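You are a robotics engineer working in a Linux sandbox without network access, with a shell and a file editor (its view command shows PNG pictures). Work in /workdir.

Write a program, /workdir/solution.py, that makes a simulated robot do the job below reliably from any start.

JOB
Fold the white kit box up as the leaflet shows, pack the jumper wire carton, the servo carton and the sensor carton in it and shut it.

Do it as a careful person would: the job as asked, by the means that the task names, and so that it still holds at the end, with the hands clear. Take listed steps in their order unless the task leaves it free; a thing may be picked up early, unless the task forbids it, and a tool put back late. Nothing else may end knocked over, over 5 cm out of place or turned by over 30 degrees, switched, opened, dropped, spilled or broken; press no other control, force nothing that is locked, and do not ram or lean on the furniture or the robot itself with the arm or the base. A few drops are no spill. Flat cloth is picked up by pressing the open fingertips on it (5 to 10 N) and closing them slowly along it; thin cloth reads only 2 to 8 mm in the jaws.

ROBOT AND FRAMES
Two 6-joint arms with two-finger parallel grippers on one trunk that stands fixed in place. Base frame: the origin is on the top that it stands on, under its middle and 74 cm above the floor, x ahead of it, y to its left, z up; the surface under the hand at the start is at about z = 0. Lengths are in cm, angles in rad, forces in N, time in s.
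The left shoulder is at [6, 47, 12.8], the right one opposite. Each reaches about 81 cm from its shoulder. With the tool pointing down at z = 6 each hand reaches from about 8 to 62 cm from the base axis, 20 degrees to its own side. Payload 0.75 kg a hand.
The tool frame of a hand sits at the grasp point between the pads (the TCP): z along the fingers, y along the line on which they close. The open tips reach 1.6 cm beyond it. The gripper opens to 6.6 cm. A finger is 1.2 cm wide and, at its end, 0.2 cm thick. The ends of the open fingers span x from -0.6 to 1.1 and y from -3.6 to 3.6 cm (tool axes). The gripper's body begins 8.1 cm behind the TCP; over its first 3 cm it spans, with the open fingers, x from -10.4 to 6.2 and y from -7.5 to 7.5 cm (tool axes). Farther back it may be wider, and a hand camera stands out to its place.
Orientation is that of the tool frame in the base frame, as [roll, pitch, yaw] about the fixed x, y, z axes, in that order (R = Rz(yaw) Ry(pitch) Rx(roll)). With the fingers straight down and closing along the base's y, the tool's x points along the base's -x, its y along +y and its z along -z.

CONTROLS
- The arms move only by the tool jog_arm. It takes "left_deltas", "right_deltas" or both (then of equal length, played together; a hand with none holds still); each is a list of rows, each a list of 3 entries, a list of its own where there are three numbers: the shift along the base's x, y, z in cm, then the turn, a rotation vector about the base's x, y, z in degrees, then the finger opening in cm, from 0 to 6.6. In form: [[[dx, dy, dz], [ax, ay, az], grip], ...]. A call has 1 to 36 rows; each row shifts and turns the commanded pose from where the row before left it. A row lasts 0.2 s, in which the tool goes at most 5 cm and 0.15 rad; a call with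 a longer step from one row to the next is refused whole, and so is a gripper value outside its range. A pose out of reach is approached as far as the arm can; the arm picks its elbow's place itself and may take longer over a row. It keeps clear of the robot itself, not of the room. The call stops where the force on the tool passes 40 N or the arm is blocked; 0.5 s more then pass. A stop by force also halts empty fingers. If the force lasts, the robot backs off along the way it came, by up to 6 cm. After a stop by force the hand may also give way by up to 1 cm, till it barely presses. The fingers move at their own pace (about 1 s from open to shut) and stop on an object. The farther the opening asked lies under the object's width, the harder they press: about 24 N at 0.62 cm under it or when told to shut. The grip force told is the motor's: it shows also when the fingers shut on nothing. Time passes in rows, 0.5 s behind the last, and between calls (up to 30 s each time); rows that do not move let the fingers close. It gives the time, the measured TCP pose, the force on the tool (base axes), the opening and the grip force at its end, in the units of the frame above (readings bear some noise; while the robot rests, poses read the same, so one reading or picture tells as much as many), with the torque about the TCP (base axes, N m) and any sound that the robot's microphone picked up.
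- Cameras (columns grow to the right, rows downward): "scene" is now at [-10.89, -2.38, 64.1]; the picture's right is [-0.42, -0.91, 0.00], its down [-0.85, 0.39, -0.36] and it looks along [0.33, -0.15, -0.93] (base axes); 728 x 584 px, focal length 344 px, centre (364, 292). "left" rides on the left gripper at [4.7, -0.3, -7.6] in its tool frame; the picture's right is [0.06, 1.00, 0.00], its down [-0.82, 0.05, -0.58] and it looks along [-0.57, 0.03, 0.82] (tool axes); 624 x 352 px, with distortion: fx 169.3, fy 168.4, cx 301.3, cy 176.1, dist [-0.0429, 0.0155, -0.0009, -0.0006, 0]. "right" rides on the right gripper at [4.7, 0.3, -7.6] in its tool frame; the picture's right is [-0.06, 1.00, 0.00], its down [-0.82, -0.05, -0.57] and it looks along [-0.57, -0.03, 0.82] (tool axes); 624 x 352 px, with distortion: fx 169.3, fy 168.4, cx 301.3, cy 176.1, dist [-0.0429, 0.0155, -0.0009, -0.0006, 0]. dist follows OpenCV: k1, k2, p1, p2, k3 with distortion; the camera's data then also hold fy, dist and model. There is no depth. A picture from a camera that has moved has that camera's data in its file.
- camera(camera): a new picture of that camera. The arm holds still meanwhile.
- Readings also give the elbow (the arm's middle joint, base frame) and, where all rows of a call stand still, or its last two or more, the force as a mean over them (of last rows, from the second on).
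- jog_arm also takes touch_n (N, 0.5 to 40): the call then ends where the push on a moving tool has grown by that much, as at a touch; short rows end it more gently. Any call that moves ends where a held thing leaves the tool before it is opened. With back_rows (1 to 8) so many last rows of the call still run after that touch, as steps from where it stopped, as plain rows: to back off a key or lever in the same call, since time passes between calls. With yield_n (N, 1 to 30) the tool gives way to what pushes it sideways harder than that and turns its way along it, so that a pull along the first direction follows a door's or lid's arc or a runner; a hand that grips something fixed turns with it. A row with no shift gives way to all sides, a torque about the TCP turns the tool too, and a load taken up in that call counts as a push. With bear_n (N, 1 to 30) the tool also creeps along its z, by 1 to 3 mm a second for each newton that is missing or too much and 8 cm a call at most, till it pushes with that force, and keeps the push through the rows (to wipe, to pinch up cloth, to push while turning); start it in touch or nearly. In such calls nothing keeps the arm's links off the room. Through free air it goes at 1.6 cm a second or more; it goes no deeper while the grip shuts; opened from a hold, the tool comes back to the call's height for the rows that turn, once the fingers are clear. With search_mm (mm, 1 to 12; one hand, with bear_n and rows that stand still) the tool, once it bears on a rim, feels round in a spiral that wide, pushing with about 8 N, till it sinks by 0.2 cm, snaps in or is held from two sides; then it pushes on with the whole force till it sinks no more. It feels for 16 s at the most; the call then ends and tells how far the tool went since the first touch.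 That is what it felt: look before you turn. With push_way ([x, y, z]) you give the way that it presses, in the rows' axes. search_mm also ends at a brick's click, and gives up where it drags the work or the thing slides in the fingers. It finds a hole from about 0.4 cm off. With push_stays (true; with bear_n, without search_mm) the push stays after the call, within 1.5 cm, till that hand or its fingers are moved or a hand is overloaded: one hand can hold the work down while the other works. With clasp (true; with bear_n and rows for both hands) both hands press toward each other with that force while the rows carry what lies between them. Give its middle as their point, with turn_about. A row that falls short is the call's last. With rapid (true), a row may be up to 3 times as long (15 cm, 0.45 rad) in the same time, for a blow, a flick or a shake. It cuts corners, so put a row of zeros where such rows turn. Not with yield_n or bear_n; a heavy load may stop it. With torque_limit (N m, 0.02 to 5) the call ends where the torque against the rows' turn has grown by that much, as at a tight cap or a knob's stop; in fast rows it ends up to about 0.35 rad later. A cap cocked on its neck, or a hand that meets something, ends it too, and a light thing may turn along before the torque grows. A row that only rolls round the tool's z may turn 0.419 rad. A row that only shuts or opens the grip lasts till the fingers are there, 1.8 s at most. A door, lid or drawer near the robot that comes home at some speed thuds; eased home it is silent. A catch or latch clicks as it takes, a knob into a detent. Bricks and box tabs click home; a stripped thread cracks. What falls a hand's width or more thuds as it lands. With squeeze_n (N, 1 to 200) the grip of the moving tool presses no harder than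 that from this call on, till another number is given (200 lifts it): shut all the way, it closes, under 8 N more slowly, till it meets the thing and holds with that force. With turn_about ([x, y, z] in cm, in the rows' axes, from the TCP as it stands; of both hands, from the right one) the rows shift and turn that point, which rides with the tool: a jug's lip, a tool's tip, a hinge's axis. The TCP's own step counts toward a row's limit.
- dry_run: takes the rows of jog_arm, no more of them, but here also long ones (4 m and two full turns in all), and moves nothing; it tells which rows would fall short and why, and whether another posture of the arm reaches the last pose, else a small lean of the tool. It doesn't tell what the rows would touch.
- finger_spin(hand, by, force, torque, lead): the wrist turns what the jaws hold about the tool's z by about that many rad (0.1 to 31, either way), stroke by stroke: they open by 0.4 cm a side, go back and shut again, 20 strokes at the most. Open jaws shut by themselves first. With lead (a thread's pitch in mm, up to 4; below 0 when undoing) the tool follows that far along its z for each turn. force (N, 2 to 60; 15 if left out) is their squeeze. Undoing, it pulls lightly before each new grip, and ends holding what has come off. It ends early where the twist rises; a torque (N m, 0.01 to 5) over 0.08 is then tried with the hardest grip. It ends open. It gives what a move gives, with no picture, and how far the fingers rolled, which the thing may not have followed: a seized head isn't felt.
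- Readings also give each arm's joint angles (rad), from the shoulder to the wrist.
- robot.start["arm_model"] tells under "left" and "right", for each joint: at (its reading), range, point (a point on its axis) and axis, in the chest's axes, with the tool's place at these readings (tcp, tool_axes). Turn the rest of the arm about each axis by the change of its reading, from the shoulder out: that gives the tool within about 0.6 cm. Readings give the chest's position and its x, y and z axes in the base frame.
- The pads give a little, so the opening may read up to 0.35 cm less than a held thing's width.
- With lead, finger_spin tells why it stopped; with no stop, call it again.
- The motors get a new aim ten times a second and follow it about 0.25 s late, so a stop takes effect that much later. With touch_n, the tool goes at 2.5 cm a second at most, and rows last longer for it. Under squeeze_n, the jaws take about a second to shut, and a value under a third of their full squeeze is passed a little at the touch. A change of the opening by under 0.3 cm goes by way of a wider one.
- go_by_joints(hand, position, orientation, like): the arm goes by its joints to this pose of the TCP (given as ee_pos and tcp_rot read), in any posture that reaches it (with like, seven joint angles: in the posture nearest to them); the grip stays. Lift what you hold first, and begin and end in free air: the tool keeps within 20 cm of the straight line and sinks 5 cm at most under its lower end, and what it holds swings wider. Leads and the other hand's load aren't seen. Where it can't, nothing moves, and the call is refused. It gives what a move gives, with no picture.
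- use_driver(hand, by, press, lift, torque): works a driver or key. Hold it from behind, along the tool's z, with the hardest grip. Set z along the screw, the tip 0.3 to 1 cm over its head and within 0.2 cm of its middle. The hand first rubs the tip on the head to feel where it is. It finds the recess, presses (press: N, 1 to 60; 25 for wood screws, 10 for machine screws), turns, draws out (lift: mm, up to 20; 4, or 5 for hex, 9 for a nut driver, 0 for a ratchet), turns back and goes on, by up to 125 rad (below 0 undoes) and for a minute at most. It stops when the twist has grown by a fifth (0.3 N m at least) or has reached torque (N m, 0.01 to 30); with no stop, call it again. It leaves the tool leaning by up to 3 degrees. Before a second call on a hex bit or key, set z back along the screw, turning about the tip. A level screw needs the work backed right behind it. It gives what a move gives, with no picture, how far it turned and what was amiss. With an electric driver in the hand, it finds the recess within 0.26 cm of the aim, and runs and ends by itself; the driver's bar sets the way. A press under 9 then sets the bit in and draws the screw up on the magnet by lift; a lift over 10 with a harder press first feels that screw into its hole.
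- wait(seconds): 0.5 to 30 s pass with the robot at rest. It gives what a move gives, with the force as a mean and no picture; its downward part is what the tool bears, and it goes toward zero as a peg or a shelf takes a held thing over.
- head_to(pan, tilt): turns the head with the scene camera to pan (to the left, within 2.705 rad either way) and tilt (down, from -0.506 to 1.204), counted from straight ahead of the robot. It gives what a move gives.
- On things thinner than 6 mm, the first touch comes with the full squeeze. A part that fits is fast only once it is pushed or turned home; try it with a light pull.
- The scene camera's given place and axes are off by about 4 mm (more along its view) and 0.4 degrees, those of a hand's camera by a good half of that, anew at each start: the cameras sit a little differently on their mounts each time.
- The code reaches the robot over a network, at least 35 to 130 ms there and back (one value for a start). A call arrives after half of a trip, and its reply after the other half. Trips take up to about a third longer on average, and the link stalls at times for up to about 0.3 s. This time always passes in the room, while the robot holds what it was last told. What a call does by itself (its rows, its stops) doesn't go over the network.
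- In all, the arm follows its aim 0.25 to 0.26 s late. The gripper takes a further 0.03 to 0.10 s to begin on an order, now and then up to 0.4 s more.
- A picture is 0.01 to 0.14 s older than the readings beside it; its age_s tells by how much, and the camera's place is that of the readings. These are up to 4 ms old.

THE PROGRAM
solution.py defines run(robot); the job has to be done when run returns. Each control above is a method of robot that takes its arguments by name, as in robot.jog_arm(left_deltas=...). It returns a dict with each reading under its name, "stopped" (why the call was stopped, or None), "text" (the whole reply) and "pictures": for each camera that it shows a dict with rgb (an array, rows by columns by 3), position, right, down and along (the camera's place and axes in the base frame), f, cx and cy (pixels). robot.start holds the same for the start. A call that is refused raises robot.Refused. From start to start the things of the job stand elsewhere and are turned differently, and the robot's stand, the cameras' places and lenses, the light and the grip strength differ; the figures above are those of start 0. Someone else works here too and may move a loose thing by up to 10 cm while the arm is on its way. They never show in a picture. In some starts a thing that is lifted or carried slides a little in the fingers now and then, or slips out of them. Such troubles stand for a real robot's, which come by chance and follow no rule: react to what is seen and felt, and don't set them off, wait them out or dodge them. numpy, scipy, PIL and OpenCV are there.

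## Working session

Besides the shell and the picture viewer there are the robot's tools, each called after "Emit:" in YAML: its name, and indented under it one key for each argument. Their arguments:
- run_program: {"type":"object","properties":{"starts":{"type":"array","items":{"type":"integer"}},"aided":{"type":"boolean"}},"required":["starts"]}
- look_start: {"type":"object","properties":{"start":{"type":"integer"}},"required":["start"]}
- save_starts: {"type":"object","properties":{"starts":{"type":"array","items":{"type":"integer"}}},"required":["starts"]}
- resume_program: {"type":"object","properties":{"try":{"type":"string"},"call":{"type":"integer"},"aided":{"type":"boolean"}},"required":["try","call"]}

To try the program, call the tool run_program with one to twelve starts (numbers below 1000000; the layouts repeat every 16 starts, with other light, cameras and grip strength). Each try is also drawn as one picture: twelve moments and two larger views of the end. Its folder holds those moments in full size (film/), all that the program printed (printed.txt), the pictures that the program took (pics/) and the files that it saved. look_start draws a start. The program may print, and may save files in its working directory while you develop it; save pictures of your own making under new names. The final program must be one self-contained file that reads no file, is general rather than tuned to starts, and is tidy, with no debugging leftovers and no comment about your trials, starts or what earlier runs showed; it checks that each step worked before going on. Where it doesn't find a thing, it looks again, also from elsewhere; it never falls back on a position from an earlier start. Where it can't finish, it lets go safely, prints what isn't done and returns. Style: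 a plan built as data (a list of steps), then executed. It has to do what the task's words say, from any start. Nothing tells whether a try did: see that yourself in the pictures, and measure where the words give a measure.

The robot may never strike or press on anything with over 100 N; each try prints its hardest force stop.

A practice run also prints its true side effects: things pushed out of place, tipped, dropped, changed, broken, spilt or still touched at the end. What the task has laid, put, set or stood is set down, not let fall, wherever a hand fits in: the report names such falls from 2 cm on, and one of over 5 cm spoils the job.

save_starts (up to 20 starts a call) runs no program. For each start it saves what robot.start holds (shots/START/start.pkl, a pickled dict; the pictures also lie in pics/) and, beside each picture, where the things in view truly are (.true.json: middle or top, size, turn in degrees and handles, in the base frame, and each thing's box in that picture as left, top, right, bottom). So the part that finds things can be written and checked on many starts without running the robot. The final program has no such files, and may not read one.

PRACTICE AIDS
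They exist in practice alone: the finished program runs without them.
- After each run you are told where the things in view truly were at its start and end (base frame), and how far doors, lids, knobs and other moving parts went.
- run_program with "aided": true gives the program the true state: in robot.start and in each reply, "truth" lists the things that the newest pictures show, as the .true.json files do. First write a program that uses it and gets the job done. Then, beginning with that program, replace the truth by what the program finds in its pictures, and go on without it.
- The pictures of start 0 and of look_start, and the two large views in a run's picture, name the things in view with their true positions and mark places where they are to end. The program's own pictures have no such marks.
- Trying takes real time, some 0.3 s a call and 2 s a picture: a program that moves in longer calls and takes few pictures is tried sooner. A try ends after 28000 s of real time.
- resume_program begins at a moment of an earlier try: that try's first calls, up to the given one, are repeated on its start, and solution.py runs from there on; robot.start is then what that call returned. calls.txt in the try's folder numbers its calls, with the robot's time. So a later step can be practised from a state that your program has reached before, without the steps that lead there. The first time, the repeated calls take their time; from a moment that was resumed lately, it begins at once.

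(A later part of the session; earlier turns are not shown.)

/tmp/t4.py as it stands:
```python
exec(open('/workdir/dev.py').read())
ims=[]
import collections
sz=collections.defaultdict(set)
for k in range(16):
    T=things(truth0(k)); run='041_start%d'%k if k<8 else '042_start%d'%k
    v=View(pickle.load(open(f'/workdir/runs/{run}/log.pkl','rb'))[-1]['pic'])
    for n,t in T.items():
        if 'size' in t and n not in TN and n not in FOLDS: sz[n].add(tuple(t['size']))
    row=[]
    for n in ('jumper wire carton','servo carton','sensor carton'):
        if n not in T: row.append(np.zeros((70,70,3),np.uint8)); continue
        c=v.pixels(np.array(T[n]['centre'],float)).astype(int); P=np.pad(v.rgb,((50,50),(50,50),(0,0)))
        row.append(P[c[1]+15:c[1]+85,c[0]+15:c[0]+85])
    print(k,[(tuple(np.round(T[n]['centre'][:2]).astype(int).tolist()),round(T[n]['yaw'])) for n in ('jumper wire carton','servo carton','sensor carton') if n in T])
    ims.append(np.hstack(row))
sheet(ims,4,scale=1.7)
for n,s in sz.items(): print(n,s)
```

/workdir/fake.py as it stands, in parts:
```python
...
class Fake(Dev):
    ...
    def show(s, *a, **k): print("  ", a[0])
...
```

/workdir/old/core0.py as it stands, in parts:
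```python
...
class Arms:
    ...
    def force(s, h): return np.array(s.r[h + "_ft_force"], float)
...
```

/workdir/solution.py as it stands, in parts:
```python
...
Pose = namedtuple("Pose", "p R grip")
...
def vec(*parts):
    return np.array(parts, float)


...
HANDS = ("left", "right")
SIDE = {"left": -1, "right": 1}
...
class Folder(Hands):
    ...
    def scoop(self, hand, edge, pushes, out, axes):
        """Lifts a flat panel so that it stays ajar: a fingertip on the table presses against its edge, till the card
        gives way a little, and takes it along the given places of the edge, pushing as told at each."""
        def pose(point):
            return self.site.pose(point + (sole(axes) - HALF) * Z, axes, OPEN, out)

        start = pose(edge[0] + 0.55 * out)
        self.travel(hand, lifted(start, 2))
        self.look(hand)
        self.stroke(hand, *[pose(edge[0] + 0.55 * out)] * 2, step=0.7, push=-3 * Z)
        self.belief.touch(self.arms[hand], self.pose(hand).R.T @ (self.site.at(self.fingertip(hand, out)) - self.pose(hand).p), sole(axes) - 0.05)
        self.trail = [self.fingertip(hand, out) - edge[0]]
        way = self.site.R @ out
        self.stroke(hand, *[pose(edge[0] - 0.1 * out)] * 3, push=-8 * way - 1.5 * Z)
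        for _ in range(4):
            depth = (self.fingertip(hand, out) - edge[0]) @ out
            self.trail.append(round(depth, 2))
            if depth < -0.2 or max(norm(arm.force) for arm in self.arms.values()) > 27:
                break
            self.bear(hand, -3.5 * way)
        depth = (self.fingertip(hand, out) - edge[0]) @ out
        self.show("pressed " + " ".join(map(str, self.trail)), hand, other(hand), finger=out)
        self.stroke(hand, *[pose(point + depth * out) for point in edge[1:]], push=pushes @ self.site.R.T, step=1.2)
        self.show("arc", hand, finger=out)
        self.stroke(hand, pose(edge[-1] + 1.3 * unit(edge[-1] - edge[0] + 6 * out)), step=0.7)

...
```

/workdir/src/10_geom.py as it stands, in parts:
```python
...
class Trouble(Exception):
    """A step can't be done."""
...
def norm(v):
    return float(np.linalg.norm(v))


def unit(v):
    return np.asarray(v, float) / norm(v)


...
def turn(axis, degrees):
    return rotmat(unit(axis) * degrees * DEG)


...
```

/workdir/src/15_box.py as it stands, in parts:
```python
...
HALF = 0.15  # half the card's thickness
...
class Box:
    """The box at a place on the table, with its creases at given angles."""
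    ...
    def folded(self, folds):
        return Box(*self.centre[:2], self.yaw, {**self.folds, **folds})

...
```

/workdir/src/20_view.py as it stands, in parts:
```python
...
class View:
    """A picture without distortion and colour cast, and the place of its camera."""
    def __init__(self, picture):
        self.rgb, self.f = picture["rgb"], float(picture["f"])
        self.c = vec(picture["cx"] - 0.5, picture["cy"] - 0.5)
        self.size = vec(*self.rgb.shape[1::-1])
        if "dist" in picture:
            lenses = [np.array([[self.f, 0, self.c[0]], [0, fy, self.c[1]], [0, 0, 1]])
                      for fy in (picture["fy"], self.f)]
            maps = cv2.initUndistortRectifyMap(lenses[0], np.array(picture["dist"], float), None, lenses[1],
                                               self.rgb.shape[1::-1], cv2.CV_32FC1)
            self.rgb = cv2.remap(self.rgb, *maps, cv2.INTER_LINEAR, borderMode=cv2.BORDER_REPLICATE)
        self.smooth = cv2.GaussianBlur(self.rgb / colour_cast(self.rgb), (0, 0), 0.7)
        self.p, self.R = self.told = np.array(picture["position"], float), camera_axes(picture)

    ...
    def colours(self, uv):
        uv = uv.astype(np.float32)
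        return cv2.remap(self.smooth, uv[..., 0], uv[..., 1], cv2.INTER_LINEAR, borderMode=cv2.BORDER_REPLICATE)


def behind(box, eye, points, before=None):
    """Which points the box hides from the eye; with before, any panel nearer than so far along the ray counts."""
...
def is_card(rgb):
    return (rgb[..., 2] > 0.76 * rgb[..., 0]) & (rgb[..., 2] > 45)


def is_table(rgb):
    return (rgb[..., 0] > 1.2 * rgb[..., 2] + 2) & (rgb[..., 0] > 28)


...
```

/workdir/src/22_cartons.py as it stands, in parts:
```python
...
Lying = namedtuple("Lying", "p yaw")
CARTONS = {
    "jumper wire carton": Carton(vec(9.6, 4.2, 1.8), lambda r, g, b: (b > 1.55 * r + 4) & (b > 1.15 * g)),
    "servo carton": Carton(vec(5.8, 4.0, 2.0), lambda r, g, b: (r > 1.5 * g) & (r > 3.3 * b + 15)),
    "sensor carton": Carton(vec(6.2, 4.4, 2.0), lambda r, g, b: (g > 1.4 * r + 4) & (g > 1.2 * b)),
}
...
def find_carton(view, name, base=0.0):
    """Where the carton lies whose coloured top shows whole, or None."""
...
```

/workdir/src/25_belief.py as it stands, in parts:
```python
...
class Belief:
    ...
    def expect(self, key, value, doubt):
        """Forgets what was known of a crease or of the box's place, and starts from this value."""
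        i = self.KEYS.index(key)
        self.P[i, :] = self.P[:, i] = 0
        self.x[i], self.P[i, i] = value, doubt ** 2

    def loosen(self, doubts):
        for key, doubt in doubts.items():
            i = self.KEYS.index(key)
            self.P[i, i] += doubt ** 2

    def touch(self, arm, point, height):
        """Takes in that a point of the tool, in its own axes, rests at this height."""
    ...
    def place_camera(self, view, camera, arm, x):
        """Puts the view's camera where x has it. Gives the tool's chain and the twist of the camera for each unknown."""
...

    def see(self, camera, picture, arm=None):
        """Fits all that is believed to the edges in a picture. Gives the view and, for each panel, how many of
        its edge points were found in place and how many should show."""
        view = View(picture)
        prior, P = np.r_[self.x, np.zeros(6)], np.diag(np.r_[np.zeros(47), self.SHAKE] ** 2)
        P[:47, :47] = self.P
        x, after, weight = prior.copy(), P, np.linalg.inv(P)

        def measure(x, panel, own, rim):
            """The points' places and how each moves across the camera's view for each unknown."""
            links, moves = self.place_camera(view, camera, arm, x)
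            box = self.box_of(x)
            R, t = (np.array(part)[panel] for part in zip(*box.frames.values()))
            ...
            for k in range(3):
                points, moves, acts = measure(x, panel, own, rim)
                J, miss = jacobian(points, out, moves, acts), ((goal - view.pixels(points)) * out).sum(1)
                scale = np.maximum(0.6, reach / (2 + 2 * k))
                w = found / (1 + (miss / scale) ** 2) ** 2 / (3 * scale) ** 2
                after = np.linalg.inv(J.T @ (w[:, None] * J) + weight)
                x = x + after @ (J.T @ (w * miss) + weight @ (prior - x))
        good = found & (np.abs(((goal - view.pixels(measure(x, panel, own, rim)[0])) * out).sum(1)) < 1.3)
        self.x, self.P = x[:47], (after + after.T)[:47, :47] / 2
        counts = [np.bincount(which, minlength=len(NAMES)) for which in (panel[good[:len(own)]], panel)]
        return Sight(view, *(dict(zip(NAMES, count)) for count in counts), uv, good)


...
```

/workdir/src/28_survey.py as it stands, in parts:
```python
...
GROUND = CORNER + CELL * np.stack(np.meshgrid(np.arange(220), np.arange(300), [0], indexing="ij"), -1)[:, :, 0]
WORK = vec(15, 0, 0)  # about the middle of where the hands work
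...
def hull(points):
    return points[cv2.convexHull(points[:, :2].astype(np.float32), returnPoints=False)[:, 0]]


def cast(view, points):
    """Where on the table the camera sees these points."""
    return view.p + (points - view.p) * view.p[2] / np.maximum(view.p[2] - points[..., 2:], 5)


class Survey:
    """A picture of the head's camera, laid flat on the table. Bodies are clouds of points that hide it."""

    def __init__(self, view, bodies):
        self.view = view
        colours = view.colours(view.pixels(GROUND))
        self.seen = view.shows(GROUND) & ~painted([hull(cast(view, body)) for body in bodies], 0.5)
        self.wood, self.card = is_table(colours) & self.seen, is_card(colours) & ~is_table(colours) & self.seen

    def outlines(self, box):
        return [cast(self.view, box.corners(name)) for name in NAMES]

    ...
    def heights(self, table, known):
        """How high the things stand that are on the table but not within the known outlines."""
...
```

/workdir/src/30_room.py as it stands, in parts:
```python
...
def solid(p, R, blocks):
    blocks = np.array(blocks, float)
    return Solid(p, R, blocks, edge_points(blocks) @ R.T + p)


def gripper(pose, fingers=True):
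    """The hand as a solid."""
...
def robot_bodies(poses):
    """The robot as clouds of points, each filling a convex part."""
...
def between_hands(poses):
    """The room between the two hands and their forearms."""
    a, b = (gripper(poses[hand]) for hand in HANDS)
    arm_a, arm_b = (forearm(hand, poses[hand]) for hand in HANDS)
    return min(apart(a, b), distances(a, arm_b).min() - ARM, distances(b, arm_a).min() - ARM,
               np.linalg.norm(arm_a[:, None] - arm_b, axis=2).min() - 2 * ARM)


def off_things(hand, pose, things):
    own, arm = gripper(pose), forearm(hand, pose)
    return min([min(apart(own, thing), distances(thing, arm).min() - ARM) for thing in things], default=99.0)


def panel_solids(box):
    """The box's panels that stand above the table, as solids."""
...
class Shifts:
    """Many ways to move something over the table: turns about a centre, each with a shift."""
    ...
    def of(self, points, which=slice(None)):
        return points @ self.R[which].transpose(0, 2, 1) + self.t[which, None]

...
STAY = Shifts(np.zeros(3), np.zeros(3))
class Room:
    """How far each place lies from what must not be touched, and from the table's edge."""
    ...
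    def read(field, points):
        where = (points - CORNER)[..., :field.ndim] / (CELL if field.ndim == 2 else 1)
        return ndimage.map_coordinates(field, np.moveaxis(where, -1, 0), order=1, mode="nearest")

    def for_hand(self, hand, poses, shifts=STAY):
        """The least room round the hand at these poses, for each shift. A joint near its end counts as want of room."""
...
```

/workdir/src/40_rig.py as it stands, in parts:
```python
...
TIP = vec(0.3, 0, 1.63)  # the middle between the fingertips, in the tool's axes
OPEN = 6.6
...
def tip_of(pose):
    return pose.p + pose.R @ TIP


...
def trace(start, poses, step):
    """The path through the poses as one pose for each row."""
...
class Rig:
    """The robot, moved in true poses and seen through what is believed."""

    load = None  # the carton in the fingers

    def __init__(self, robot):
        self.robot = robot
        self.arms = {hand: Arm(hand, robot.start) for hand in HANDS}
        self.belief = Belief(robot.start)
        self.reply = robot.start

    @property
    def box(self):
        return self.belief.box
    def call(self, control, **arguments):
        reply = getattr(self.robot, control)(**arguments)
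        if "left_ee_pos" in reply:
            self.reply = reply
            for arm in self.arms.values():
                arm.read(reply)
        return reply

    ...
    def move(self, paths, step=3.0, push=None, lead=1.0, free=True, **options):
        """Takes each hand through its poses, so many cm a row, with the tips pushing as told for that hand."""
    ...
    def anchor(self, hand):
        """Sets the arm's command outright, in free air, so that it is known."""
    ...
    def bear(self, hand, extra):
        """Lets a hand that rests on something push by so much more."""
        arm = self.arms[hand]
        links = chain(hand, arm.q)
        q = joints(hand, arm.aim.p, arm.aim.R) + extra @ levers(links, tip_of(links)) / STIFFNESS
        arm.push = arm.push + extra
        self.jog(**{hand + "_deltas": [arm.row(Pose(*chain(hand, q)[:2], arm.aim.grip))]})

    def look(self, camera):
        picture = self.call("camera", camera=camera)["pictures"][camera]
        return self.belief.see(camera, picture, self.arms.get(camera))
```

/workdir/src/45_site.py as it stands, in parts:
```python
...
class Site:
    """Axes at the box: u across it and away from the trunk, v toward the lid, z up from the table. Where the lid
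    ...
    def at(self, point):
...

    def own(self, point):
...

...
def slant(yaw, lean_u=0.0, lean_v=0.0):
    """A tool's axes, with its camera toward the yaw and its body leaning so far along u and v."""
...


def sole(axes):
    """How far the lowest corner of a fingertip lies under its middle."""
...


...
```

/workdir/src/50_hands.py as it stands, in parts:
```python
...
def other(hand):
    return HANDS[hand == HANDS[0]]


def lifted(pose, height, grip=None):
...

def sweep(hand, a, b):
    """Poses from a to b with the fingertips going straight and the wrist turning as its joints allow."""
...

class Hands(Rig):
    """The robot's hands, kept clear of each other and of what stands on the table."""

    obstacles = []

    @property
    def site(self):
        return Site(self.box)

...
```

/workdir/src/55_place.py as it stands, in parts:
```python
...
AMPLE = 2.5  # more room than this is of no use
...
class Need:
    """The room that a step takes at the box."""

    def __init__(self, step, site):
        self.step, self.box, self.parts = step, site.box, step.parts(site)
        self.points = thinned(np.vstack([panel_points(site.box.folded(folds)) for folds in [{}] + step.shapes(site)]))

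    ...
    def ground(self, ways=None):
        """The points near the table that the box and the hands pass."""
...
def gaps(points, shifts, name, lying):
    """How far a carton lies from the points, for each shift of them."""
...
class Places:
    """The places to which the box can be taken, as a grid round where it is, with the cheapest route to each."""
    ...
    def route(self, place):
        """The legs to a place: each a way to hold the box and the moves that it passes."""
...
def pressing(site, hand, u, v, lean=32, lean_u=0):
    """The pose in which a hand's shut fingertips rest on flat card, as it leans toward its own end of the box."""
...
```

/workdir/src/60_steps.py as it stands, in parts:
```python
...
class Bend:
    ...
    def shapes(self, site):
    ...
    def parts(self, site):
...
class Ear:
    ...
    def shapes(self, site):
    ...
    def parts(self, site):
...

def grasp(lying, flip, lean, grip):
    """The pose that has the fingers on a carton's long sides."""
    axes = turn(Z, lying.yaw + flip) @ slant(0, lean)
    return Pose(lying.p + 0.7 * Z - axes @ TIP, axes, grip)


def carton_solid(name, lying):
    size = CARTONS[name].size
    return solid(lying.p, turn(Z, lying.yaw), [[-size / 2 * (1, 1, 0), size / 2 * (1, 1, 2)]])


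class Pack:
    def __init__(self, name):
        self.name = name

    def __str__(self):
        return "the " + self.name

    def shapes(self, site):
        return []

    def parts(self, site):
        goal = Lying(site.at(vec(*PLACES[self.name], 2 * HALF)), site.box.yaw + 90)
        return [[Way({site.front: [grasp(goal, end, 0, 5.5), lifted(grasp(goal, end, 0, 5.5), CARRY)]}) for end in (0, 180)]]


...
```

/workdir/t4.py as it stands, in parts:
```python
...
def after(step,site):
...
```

```bash
cd /workdir
grep -h -E "ajar|over|off|\[|low|shut|rock|open|click" runs/053_start13/out.txt runs/056_start13/out.txt | cut -c1-170 | head -50; grep -h -E "pinched|gripped" runs/0[45][47]_start13/out.txt | cut -c1-150 | head
```

```text
   hold room 1.2 [0.   4.   0.49]
#126 413s pressed [-0.11 -0.53 -0.15] 0.06 0.04 (21.9,8.9,2.0,t0)   |r [ -0.26 -19.44  -0.02] F=[ -6 -28  10] g=6.6 |l [-0.14  4.18  0.35] F=[-1  6 17] g=0.0
#127 417s arc (21.9,8.9,2.0,t0) I=-1.4 T=8.1  |r [ -0.41 -11.74   7.82] F=[ -6 -15  -3] g=6.6
#129 420s ajar (21.9,8.9,2.0,t0)  
#130 426s over (21.9,8.9,2.0,t0) fe+=92.9 I=10.1 F=90.6 T=66.2 fe-=93.0  |r [-0.02 -4.66  6.39] F=[ -4 -17   4] g=3.0
#133 434s off (21.9,8.9,2.0,t0) fe+=90.6 I=0.4 F=38.6 T=31.7 fe-=91.0 
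#136 438s [39. 32.  0.  4. 25.] (21.9,8.9,2.0,t0) F=42.2  |r [ -0.26 -14.23   7.48] F=[ -6 -12  -1] g=4.4
#137 441s [70 55 12  4 25] (21.9,8.9,2.0,t0) I=1.8 F=84.1 T=41.1  |r [-0.21 -7.32  8.22] F=[ -6 -14  -1] g=4.4
#138 443s [86. 80. 15.  4. 25.] (21.9,8.9,2.0,t0) I=9.1 F=90.5 T=75.1 S-=88.4  |r [-0.09 -4.5   5.75] F=[ -5 -15   4] g=4.9
#139 444s [86. 95. 25.  4. 25.] (21.9,8.9,2.0,t0) T=94.6 S-=89.8  |r [-0.01 -4.81  4.34] F=[2 5 8] g=4.7
   ! 446.1 ['stopped in row 3 (right hand): the held thing left the tool; the commanded pose is now the measured one']
#141 447s [86. 95. 48.  3. 17.] (21.9,8.9,2.0,t0) I=26.1 T=97.6 fe-=89.8  |r [-0.07 -5.74  3.56] F=[1 0 6] g=3.4
#142 448s [86. 95. 68.  3.  8.] (21.9,8.9,2.0,t0) I=47.7  |r [-0.09 -6.74  3.11] F=[ -5 -11   1] g=2.3
#143 449s [88. 92. 85.  3.  0.] (21.9,8.9,2.0,t0) I=60.4  |r [-0.12 -7.31  3.02] F=[ -7 -16   2] g=1.7
#144 451s shut (21.9,8.9,2.0,t0)   |r [-0.12 -8.19  3.01] F=[ -7 -18   5] g=1.7
#145 452s down (21.9,8.9,2.0,t0)   |r [-0.11 -8.18  3.01] F=[ -6 -13  14] g=1.7
#146 453s open (21.9,8.9,2.0,t0) I=55.0 F=88.6 
   hold room 1.2 [0.   4.   0.49]
#126 413s pressed [-0.08 -0.53 -0.15] 0.07 0.06 (21.9,8.9,2.0,t0)   |r [ -0.25 -19.46  -0.01] F=[ -7 -31   8] g=6.6 |l [-0.14  4.18  0.35] F=[-1  6 17] g=0.0
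#127 416s arc (21.9,8.9,2.0,t0) I=-1.6 T=8.0  |r [ -0.44 -11.78   7.84] F=[ -6 -15  -3] g=6.6
#129 420s ajar (21.9,8.9,2.0,t0)  
#130 426s over (21.9,8.9,2.0,t0) fe+=93.5 I=9.8 F=90.6 T=65.7 fe-=93.5  |r [-0.03 -4.69  6.44] F=[ -4 -17   4] g=3.0
#133 434s off (21.9,8.9,2.0,t0) fe+=90.6 I=0.2 F=38.7 T=31.2 fe-=91.0 
#136 437s [39. 31.  0.  4. 25.] (21.9,8.9,2.0,t0) F=42.6  |r [ -0.25 -14.25   7.47] F=[ -6 -11  -1] g=4.4
#137 440s [70 55 12  4 25] (21.9,8.9,2.0,t0) I=1.6 F=85.4 T=40.4  |r [-0.17 -7.23  8.17] F=[ -6 -14  -1] g=4.4
#138 442s [86. 80. 15.  4. 25.] (21.9,8.9,2.0,t0) I=9.1 F=90.5 T=75.6 S-=88.4  |r [-0.08 -4.45  5.74] F=[ -6 -16   4] g=5.0
#139 444s [86. 95. 25.  4. 25.] (21.9,8.9,2.0,t0) T=95.6 S-=90.0  |r [ 0.   -4.8   4.27] F=[2 5 8] g=4.7
   ! 445.5 ['stopped in row 3 (right hand): the held thing left the tool; the commanded pose is now the measured one']
#141 446s [86. 95. 48.  3. 17.] (21.9,8.8,2.0,t0) I=27.7 T=97.9 fe-=89.8  |r [-0.08 -5.68  3.41] F=[-4 -7  0] g=3.4
   ! 447.5 ['stopped in row 3 (right hand): the held thing left the tool; the commanded pose is now the measured one']
#143 449s [86. 92. 62.  3.  6.] (21.9,8.8,2.0,t0) I=35.5  |r [-0.17 -6.24  3.41] F=[ -6 -13   1] g=2.8
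#148 460s low (21.9,9.0,2.0,t0)   |r [-0.08 -7.03  2.15] F=[ -6 -18   2] g=4.2
#149 461s shut (21.9,9.1,2.0,t0) I=68.9 F=88.9 T=92.3  |r [-0.04 -8.11  2.06] F=[ 6 20  2] g=2.0
#150 463s rock -4 (21.9,9.3,2.0,t1) I=105.9 T=70.0  |r [ 0.02 -8.43  2.1 ] F=[ 7 14  2] g=1.1
#151 464s rock -12 (21.9,9.6,2.0,t8) I=107.9 L=-3.0  |r [ 0.06 -8.64  2.11] F=[ 6 13  3] g=1.0
#152 466s rock -3 (21.9,9.8,2.0,t0) L=-0.3  |r [ 0.   -8.56  2.08] F=[ -5 -18   3] g=0.9
#153 467s rock 7 (21.9,10.2,2.0,t0) I=106.0 F=90.4 T=74.2  |r [-0.1  -8.61  2.06] F=[ -6 -20   0] g=0.9
#154 469s rock -12 (21.9,10.6,2.0,t11) L=-4.8  |r [ 0.03 -8.76  2.  ] F=[ 6 14  3] g=0.9
   ! 470.4 ['heard: click, click']
#155 470s rock 7 (21.9,11.0,2.0,t0) I=100.3 T=80.1 L=0.0  |r [-0.08 -8.67  2.04] F=[ -7 -22   0] g=0.9
#156 472s open (21.9,11.0,2.0,t0) I=99.0 
#61 174s pinched (17.7,14.7,-2.0,t0)   |l [11.96 11.27  2.86] F=[0 2 3] g=0.2
#74 223s pinched (17.6,14.8,0.0,t0) S-=91.8  |l [-11.58  11.79   2.81] F=[-2  0  6] g=0.2
#95 301s pinched (21.9,8.8,2.0,t0)   |r [ 12.08 -11.4    2.85] F=[0 3 7] g=0.2
#109 352s pinched (22.0,8.8,2.0,t0)   |r [-10.94 -12.04   2.88] F=[ 2  2 10] g=0.2
#166 492s gripped (21.9,11.0,2.0,t0)   |r [-11.3  -27.23   0.51] F=[-1  0  7] g=4.0
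#178 522s gripped (21.9,11.0,2.0,t0)   |r [-21.03 -28.74   0.55] F=[0 2 5] g=3.8
#189 551s gripped (21.9,11.0,2.0,t0)   |r [  8.57 -26.81   0.45] F=[-4 -4  6] g=4.2
```

```bash
cd /workdir; python3 - <<'E'
s=open('src/20_view.py').read()
s=s.replace('''        self.p, self.R = self.told =''','''        self.white = np.percentile(self.smooth[::3, ::3, 2], 98)
        self.p, self.R = self.told =''')
open('src/20_view.py','w').write(s)

s=open('src/25_belief.py').read()
s=s.replace('''    def see(self, camera, picture, arm=None):
        """Fits all that is believed to the edges in a picture. Gives the view and, for each panel, how many of
        its edge points were found in place and how many should show."""
        view = View(picture)
''','''    def view(self, camera, picture, arm=None):
        view = View(picture)
        self.place_camera(view, camera, arm, np.r_[self.x, np.zeros(6)])
        return view

    def see(self, camera, view, arm=None):
        """Fits all that is believed to the edges in a view. Gives, for each panel, how many of its edge points
        were found in place and how many should show."""
''')
s=s.replace("        self.x, self.P = x[:47], (after + after.T)[:47, :47] / 2\n","        self.x, self.P = x[:47], (after + after.T)[:47, :47] / 2\n")
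open('src/25_belief.py','w').write(s)

s=open('src/28_survey.py').read()
s=s.replace('''    """A picture of the head's camera, laid flat on the table. Bodies are clouds of points that hide it."""

    def __init__(self, view, bodies):''','''    """A picture laid flat on the table. Bodies are clouds of points that hide it."""

    def __init__(self, view, bodies=()):''')
s=s.replace('''        self.wood, self.card = is_table(colours) & self.seen, is_card(colours) & ~is_table(colours) & self.seen
''','''        self.wood = self.seen & is_table(colours)
        self.card = self.seen & ~self.wood & is_card(colours) & (colours[..., 2] > 0.42 * view.white)

    def likeliest(self, boxes, bare):
        """Which of the boxes shows where the table is bare, and by what share of the cells that tell them apart it
        beats each. The first is taken unless the picture speaks clearly against it."""
        near = np.linalg.norm(GROUND - boxes[0].at((0, 8, 0)), axis=2) < 36
        telling = (self.card | self.wood) & bare & near & (np.linalg.norm(GROUND - self.view.p, axis=2) < 3 * self.view.p[2] + 5)
        votes = np.where(self.card[telling], 1, -1)
        covers = np.array([behind(box, self.view.p, GROUND[telling]) for box in boxes], int)
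        leads = (covers - covers[0]) @ votes / (np.abs(covers - covers[0]).sum(1) + 25)
        self.leads = leads  # DEV
        return int(np.argmax((covers @ votes) * (leads > 0.25) - 1e6 * (leads <= 0.25))) if leads.max() > 0.25 else 0
''')
open('src/28_survey.py','w').write(s)

s=open('src/40_rig.py').read()
i=s.index("    def look(self")
s=s[:i]+'''    def view(self, camera):
        picture = self.call("camera", camera=camera)["pictures"][camera]
        return self.belief.view(camera, picture, self.arms.get(camera))
'''
s=s.replace('''            self.reply = reply
''','''            self.reply = reply
            self.clicks += sum(line.count("click") for line in reply["text"].splitlines() if line.startswith("heard"))
''').replace("    load = None  # the carton in the fingers\n","    load = None  # the carton in the fingers\n    clicks = 0  # how many have been heard\n")
open('src/40_rig.py','w').write(s)

s=open('src/50_hands.py').read()
i=s.index("class Hands(")
s=s[:i]+'''def carried(pose, old, new):
    """The pose that stands to the new box as the given one does to the old."""
    return Pose(new.at(old.own(pose.p)), new.R @ old.R.T @ pose.R, pose.grip)


def parked(hand, grip=OPEN):
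    return Pose(vec(22, -45 * SIDE[hand], 25), slant(180), grip)


class Hands(Rig):
    """The robot's hands, kept clear of each other and of what stands on the table."""

    def __init__(self, robot):
        super().__init__(robot)
        self.room, self.cartons = Room(np.ones(GROUND.shape[:2], bool), np.zeros(GROUND.shape[:2])), {}

    @property
    def site(self):
        return Site(self.box)

    def fingertip(self, hand, way=None):
        """Where the fingertips are at the box: their middle, or the tip of the finger on that side."""
        pose, site = self.pose(hand), self.site
        across = pose.R[:, 1] * (0 if way is None else np.sign(pose.R[:, 1] @ site.R @ way))
        return site.own(tip_of(pose) + self.arms[hand].gap / 2 * across)

    def clearance(self, hand, pose, things=()):
        return min(between_hands({hand: pose, other(hand): self.pose(other(hand))}), off_things(hand, pose, things),
                   self.room.for_hand(hand, [pose])[0], 1.2 + gripper(pose).points[:, 2].min())

    def travel(self, hand, goal):
        """Takes a free hand to a pose, by the shortest of several ways that leaves it room."""
        def room(pose):
            return min(self.clearance(hand, pose._replace(grip=grip), things) for grip in {now.grip, goal.grip})

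        now, things = self.pose(hand), panel_solids(self.box) + [carton_solid(*one) for one in self.cartons.items()]
        need = min(2.0, room(now) - 0.3, room(goal) - 0.3)
        if self.clearance(hand, goal) < -0.2:
            self.rooms("goal", hand, [goal])  # DEV
            raise Trouble(f"the {hand} hand has no room where it has to go")
        ways = []
        for height, back in itertools.product((0, 9, 13, 18, 26), (0 * X, 8 * SIDE[hand] * Y, 16 * SIDE[hand] * Y, -9 * X)):
            ends = [lifted(pose, max(0, height - tip_of(pose)[2])) for pose in (now, goal)]
            middle = [pose._replace(p=pose.p - back) for pose in ends if back.any()]
            stops = [now, ends[0], *middle, ends[1], goal]
            ways.append([pose for a, b in zip(stops, stops[1:]) if norm(a.p - b.p) > 0.01 for pose in sweep(hand, a, b)] + [goal])
        best = (-99, None)
        for way in sorted(ways, key=lambda way: len(trace(now, way, 4))):
            least = 99
            for pose in trace(now, way, 2):
                least = min(least, room(pose))
                if least <= best[0]:
                    break
            else:
                best = (least, way)
                if least >= need:
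                    break
        if best[0] < min(need, 0.4):
            self.rooms("way", hand, trace(now, best[1], 2))  # DEV
            raise Trouble(f"the {hand} hand has no free way")
        self.move({hand: best[1]}, step=4)
        if not self.arms[hand].known:
            self.anchor(hand)
            self.move({hand: [goal]})

    def stroke(self, hand, *path, step=1.0, push=None, lead=1.0, **options):
        """Moves a hand that touches the work."""
        if min(self.clearance(hand, pose) for pose in path) < min(-0.2, self.clearance(hand, self.pose(hand)) - 0.2):
            self.rooms("work", hand, path)  # DEV
            raise Trouble(f"the {hand} hand has no room for its work")
        self.move({hand: path}, step, {hand: push} if push is not None else None, lead, free=False, **options)

    def look(self, hand):
        """Refines where the box and the hand are, from the hand's camera."""
        sight = self.belief.see(hand, self.view(hand), self.arms[hand])
        self.sighted(sight)  # DEV
        return sight

    def hover(self, hand, pose, height):
        """Takes a hand above a pose at the box and looks; gives that pose as it then seems."""
        box = self.box
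        self.travel(hand, lifted(pose, height))
        self.look(hand)
        return carried(pose, box, self.box)

    def press(self, hand, pose, force=18):
        """Sets the fingertips down on a pose at the box and leaves them pressing."""
        self.stroke(hand, *[self.hover(hand, pose, 2.5)] * 3, push=(8 - force) * Z)
        for _ in range(2):
            missing = force - self.arms[hand].force[2]
            if abs(missing) > 2.5:
                self.bear(hand, -np.clip(missing, -10, 10) * Z)

    def pinch(self, hand, pose):
        """Shuts the fingers on card at a pose at the box."""
        pose = self.hover(hand, pose, 4)
        self.stroke(hand, pose, *[pose._replace(grip=0)] * 5)
        self.show("pinched", hand)  # DEV
        if not 0.07 < self.arms[hand].gap < 1.5:
            raise Trouble("the fingers have missed the card")

    def lift(self, hand, height=3.0):
        self.stroke(hand, lifted(self.pose(hand), height))

    def park(self, hand):
        if norm(self.pose(hand).p - parked(hand).p) > 3:
            self.travel(hand, parked(hand, self.arms[hand].aim.grip))

    def back_off(self, hand):
        """Lets go of what the hand holds or presses on, and draws it back along its fingers."""
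        pose = self.pose(hand)
        if tip_of(pose)[2] < 16 and self.arms[hand].gap > 0.07:
            pose = pose._replace(grip=min(OPEN, self.arms[hand].gap + 1.5))
        if tip_of(pose)[2] < 16:
            self.move({hand: [pose] * 3 + [pose._replace(p=pose.p - 3 * pose.R[:, 2] + 1.5 * Z)]}, 1.0, free=False)
'''
open('src/50_hands.py','w').write(s)

s=open('src/60_steps.py').read()
i=s.index('def grasp('); j=s.index('class Pack:')
open('src/30_room.py','a').write('''

def carton_solid(name, lying):
    size = CARTONS[name].size
    return solid(lying.p, turn(Z, lying.yaw), [[-size / 2 * (1, 1, 0), size / 2 * (1, 1, 2)]])
''')
s=open('src/55_place.py').read()
s=s.replace('''    def __init__(self, step, site):
        self.step, self.box, self.parts = step, site.box, step.parts(site)
''','''    def __init__(self, step, job):
        site = job.site
        self.step, self.box, self.parts = step, site.box, step.parts(job)
''')
open('src/55_place.py','w').write(s)
E
cat > src/58_job.py <<'E'

# ---------------------------------------------------------------- looking about, moving the box and the cartons

HEAD = [(0, 1.2), (0.35, 1.1), (-0.35, 1.1), (0, 0.95)]  # pan and tilt, the usual one first
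CARRY = 6.8  # how high a carton is lifted


def grasp(lying, flip, lean, grip):
    """The pose that has the fingers on a carton's long sides."""
    axes = turn(Z, lying.yaw + flip) @ slant(0, lean)
    return Pose(lying.p + 0.7 * Z - axes @ TIP, axes, grip)


class Job(Hands):
    """What all steps share."""

    head = None

    def surveys(self):
        """Views of the table from the head with the hands out of the way: the usual one, then others."""
        for hand in HANDS:
            self.park(hand)
        for aim in HEAD:
            if aim != self.head:
                self.call("head_to", pan=aim[0], tilt=aim[1])
                self.head = aim
            yield Survey(self.view("scene"), robot_bodies({hand: self.pose(hand) for hand in HANDS}))

    def begin(self):
        """Finds the blank, the table and what stands on it, and learns from the blank how the hands are off."""
        for hand in HANDS:
            self.anchor(hand)
        self.move({hand: [lifted(self.pose(hand), max(0, 30 - self.pose(hand).p[2]), OPEN)] for hand in HANDS})
        self.move({hand: sweep(hand, self.pose(hand), lifted(parked(hand), 5)) + [parked(hand)] for hand in HANDS}, 4)
        survey = self.find_box(Box(*WORK), 99, range(0, 360, 3))
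        self.find_cartons(survey.view, CARTONS)
        known = survey.outlines(self.box) + [hull(cast(survey.view, carton_solid(*one).points)) for one in self.cartons.items()]
        table = survey.table()
        self.room = Room(table, survey.heights(table, known))
        self.belief.see("scene", survey.view)
        for hand in HANDS:
            self.calibrate(hand)

    def calibrate(self, hand):
        site = self.site
        end = site.end(hand)
        for height, yaw, u in ((18, 180, 4), (11, 90 * end, 11), (8, 180 - 45 * end, -3)):
            poses = [site.pose(vec(u + du, v * end, height), slant(yaw, 0, 15 * end), OPEN)
                     for v in (9, 15, 21, 27, 33) for du in (0, -6, 6, 12)]
            pose = next((pose for pose in poses if self.clearance(hand, pose) > 1.8), None)
            if pose:
                self.travel(hand, pose)
                self.look(hand)
        self.park(hand)

    def find_box(self, box, reach=14, turns=range(-36, 37, 3)):
        """Looks for the box round where it was, then everywhere. Gives the survey that shows it."""
        for survey in self.surveys():
            score, (x, y, yaw) = survey.find_box(box, reach, turns)
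            self.say(f"   find {score:.2f} {x:.1f} {y:.1f} {yaw:.0f}")  # DEV
            if score > 0.22:
                if norm(vec(x, y, 0) - self.box.centre) > 1.3 or abs(yaw - self.box.yaw) > 3.5:
                    for key, value, doubt in (("x", x, 0.7), ("y", y, 0.7), ("yaw", yaw, 2)):
                        self.belief.expect(key, value, doubt)
                return survey
            reach = 99
        raise Trouble("the box can't be found")

    def find_cartons(self, view, names):
        for name in names:
            lying = find_carton(view, name)
            if lying and np.abs(self.box.own(lying.p)).max() > 9:
                self.cartons[name] = lying

    def locate(self, shapes=({},)):
        """Finds the box and the loose cartons anew. Of the shapes that the box may have, gives the number of the one
        that shows; the first has the benefit of the doubt."""
        self.belief.loosen({"x": 0.5, "y": 0.5, "yaw": 1.5})
        survey = self.find_box(self.box.folded(shapes[0]))
        k = self.shape_in(survey, shapes)
        for name, angle in shapes[k].items():
            self.belief.expect(name, angle, 4 if angle else 0.5)
        self.belief.see("scene", survey.view)
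        self.find_cartons(survey.view, CARTONS)
        self.show(f"located {k}")  # DEV
        return k

    def shape_in(self, survey, shapes):
        k = survey.likeliest([self.box.folded(shape) for shape in shapes], (self.room.table > 0.7) & (self.room.floor > 1))
        if len(shapes) > 1: self.say("   leads", survey.leads)  # DEV
        return k

    def make_room(self, steps):
        """Brings the box to where one of the steps can be done. Gives that step and the ways to do its parts."""
        for _ in range(14):
            places = Places(self.site, self.room, self.cartons)
            _, need, place = places.best([Need(step, self) for step in steps])
            legs, there = places.route(place), Shifts(self.box.centre, places.shifts.moves[place])
            self.say(f"plan {need.step} room {need.room(self.room, there)[0]:.1f} move {there.moves[0]} legs {[len(m) for _, m in legs]}")  # DEV
            if need.room(self.room, there)[0] < 0.3:
                raise Trouble(f"there is no room for {need.step}")
            ways = need.ways(self.room, there)
            passed = Shifts(self.box.centre, np.vstack([moves for _, moves in legs] + [there.moves]))
            taken = np.vstack([*passed.of(places.points), there.of(need.ground(ways))[0]])
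            in_the_way = [name for name, lying in self.cartons.items() if gaps(taken, STAY, name, lying)[0] < 1.2]
            if in_the_way:
                self.put_aside(in_the_way[0], taken)
            elif legs:
                self.carry_box(*legs[0])
            else:
                return need.step, ways
            self.locate()
        raise Trouble("the box won't go where it should")

    def carry_box(self, way, moves):
        """Takes hold of the box and leads it through the moves."""
        box = self.box
        for hand, (pose,) in way.poses.items():
            if way.pinched:
                self.pinch(hand, pose)
            else:
                self.press(hand, carried(pose, box, self.box), 15)
        places = [Box(*(vec(*box.centre[:2], box.yaw) + move)) for move in moves[1:]]
        paths = {hand: [carried(pose, box, place)._replace(grip=0) for place in places] for hand, (pose,) in way.poses.items()}
        drag = moves[-1] - moves[max(0, len(moves) - 3)]
        pushes = {hand: self.arms[hand].push + 3 * vec(*drag[:2], 0) / (norm(drag[:2]) + 0.1) for hand in paths}
        self.move(paths, 1.0, None if way.pinched else pushes, free=False)
        self.show("carried", *paths)  # DEV
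        for key, value in zip(("x", "y", "yaw"), (*places[-1].centre[:2], places[-1].yaw)):
            self.belief.expect(key, value, 3 if key == "yaw" else 1)
        for hand, path in paths.items():
            last = path[-1]._replace(grip=3) if way.pinched else self.pose(hand)
            self.stroke(hand, *[last] * 3 * way.pinched, lifted(last, 4))

    def grasps(self, name):
        """The ways to take a carton where it lies: hand, flip and lean, with the room that they leave."""
        lying = self.cartons[name]
        things = panel_solids(self.box) + [carton_solid(*one) for one in self.cartons.items() if one[0] != name]
        for hand, flip, lean in itertools.product(HANDS, (0, 180), (0, 22, -22)):
            poses = [lifted(grasp(lying, flip, lean, OPEN), height) for height in (0, CARRY)]
            room = min(AMPLE, 1 + self.room.for_hand(hand, poses)[0], 1.5 + off_things(hand, poses[0], things))
            if room > 0.8:
                yield hand, flip, lean, room - abs(lean) / 60

    def put_aside(self, name, taken):
        """Takes a carton to a free spot, far out of the way of the taken points."""
        lying, site, options = self.cartons[name], self.site, []
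        spots = GROUND[::6, ::6].reshape(-1, 3)
        others = [carton_solid(*one).points for one in self.cartons.items() if one[0] != name]
        free = np.min([Room.read(self.room.table, spots), Room.read(self.room.space, spots + Z),
                       *(spatial.cKDTree(points[:, :2]).query(spots[:, :2])[0] - 1 for points in [taken] + others)], 0)
        spots = spots[free > CARTONS[name].size[0] / 2 + 3]
        shifts = Shifts(lying.p, [(*(spot - lying.p)[:2], angle) for spot in spots for angle in (0, 45, -45, 90, -90)])
        out = np.repeat(np.minimum(-site.mirror * spots[:, 1] - 0.1 * np.abs(spots[:, 0] - 22), 42), 5)
        for hand, flip, lean, room in self.grasps(name):
            rooms = self.room.for_hand(hand, [lifted(grasp(lying, flip, lean, OPEN), z) for z in (0, CARRY)], shifts)
            worth = 20 * np.minimum(rooms, 2) + 20 * room + out - np.abs(shifts.moves[:, 2]) / 45 - 999 * (rooms < 1)
            options += [(worth[k], hand, flip, lean, k) for k in np.argsort(-worth)[:1] if worth[k] > -500]
        if not options:
            raise Trouble(f"the {name} can't be put out of the way")
        _, hand, flip, lean, k = max(options)
        goal = Lying(lying.p + shifts.moves[k] * (1, 1, 0), lying.yaw + shifts.moves[k, 2])
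        self.say("   aside", name, hand, flip, lean, goal)  # DEV
        self.pick(hand, name, flip, lean)
        self.travel(hand, lifted(grasp(goal, flip, lean, 0), CARRY))
        self.set_down(hand, grasp(goal, flip, lean, OPEN))
        self.cartons[name] = goal

    def pick(self, hand, name, flip, lean):
        lying, width = self.cartons[name], CARTONS[name].size[1]
        self.travel(hand, lifted(grasp(lying, flip, lean, OPEN), 6))
        near = find_carton(self.view(hand), name)
        self.say("   near", near, self.things.get(name, {}).get("centre"), self.things.get(name, {}).get("yaw"))  # DEV
        if not near or norm(near.p - lying.p) > 3:
            raise Trouble(f"the {name} isn't where it was")
        lying = near._replace(yaw=lying.yaw + (near.yaw - lying.yaw + 90) % 180 - 90)
        self.stroke(hand, *[lifted(grasp(lying, flip, lean, OPEN), z) for z in (3, 0)], *[grasp(lying, flip, lean, 0)] * 4, step=1.5)
        self.show("gripped", hand)  # DEV
        if abs(self.arms[hand].gap - width + 0.1) > 0.6:
            raise Trouble(f"the fingers have missed the {name}")
        self.load = name
        del self.cartons[name]
        self.stroke(hand, lifted(grasp(lying, flip, lean, 0), CARRY), step=2)

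    def set_down(self, hand, pose):
        """Lowers the carton in the fingers to the pose, and opens them as that has it."""
        if abs(self.arms[hand].gap - CARTONS[self.load].size[1] + 0.1) > 0.6:
            raise Trouble(f"the {self.load} has slipped out")
        self.stroke(hand, *[lifted(pose, z, 0) for z in (5, 0, 0)], step=1.5, push=-2 * Z)
        self.show("down", hand)  # DEV
        self.load = None
        self.stroke(hand, pose, pose, pose, lifted(pose, CARRY), step=2)

    def scoop(self, hand, edge, pushes, out, axes):
        """Lifts a flat panel so that it stays ajar: a fingertip on the table presses against its edge, till the card
        gives way a little, and takes it along the given places of the edge, pushing as told at each."""
        def pose(point):
            return self.site.pose(point + (sole(axes) - HALF) * Z, axes, OPEN, out)

        def sunk():
            return (self.fingertip(hand, out) - edge[0]) @ out

        self.hover(hand, pose(edge[0] + 0.55 * out), 2)
        self.stroke(hand, *[pose(edge[0] + 0.55 * out)] * 2, step=0.7, push=-3 * Z)
        down = self.pose(hand)
        self.say("   touch", self.fingertip(hand, out) - edge[0])  # DEV
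        self.belief.touch(self.arms[hand], (self.site.at(self.fingertip(hand, out)) - down.p) @ down.R, sole(axes) - 0.05)
        way = self.site.R @ out
        self.stroke(hand, *[pose(edge[0] - 0.1 * out)] * 3, push=-8 * way - 1.5 * Z)
        for _ in range(4):
            if sunk() < -0.2 or max(norm(arm.force) for arm in self.arms.values()) > 27:
                break
            self.bear(hand, -3.5 * way)
        self.show(f"pressed {_}", hand, other(hand), finger=out)  # DEV
        self.stroke(hand, *[pose(point + sunk() * out) for point in edge[1:]], push=pushes @ self.site.R.T, step=1.2)
        self.stroke(hand, pose(edge[-1] + 1.3 * unit(edge[-1] - edge[0] + 6 * out)), step=0.7)
        self.belief.loosen({"x": 0.15, "y": 0.15, "yaw": 0.5})

    def clear_hands(self):
        """Lets go with both hands, the one that works before the one that holds."""
        self.load = None
        for hand in sorted(HANDS, key=lambda hand: -self.arms[hand].push[2]):
            self.back_off(hand)
E
```

```text
(no output)
```

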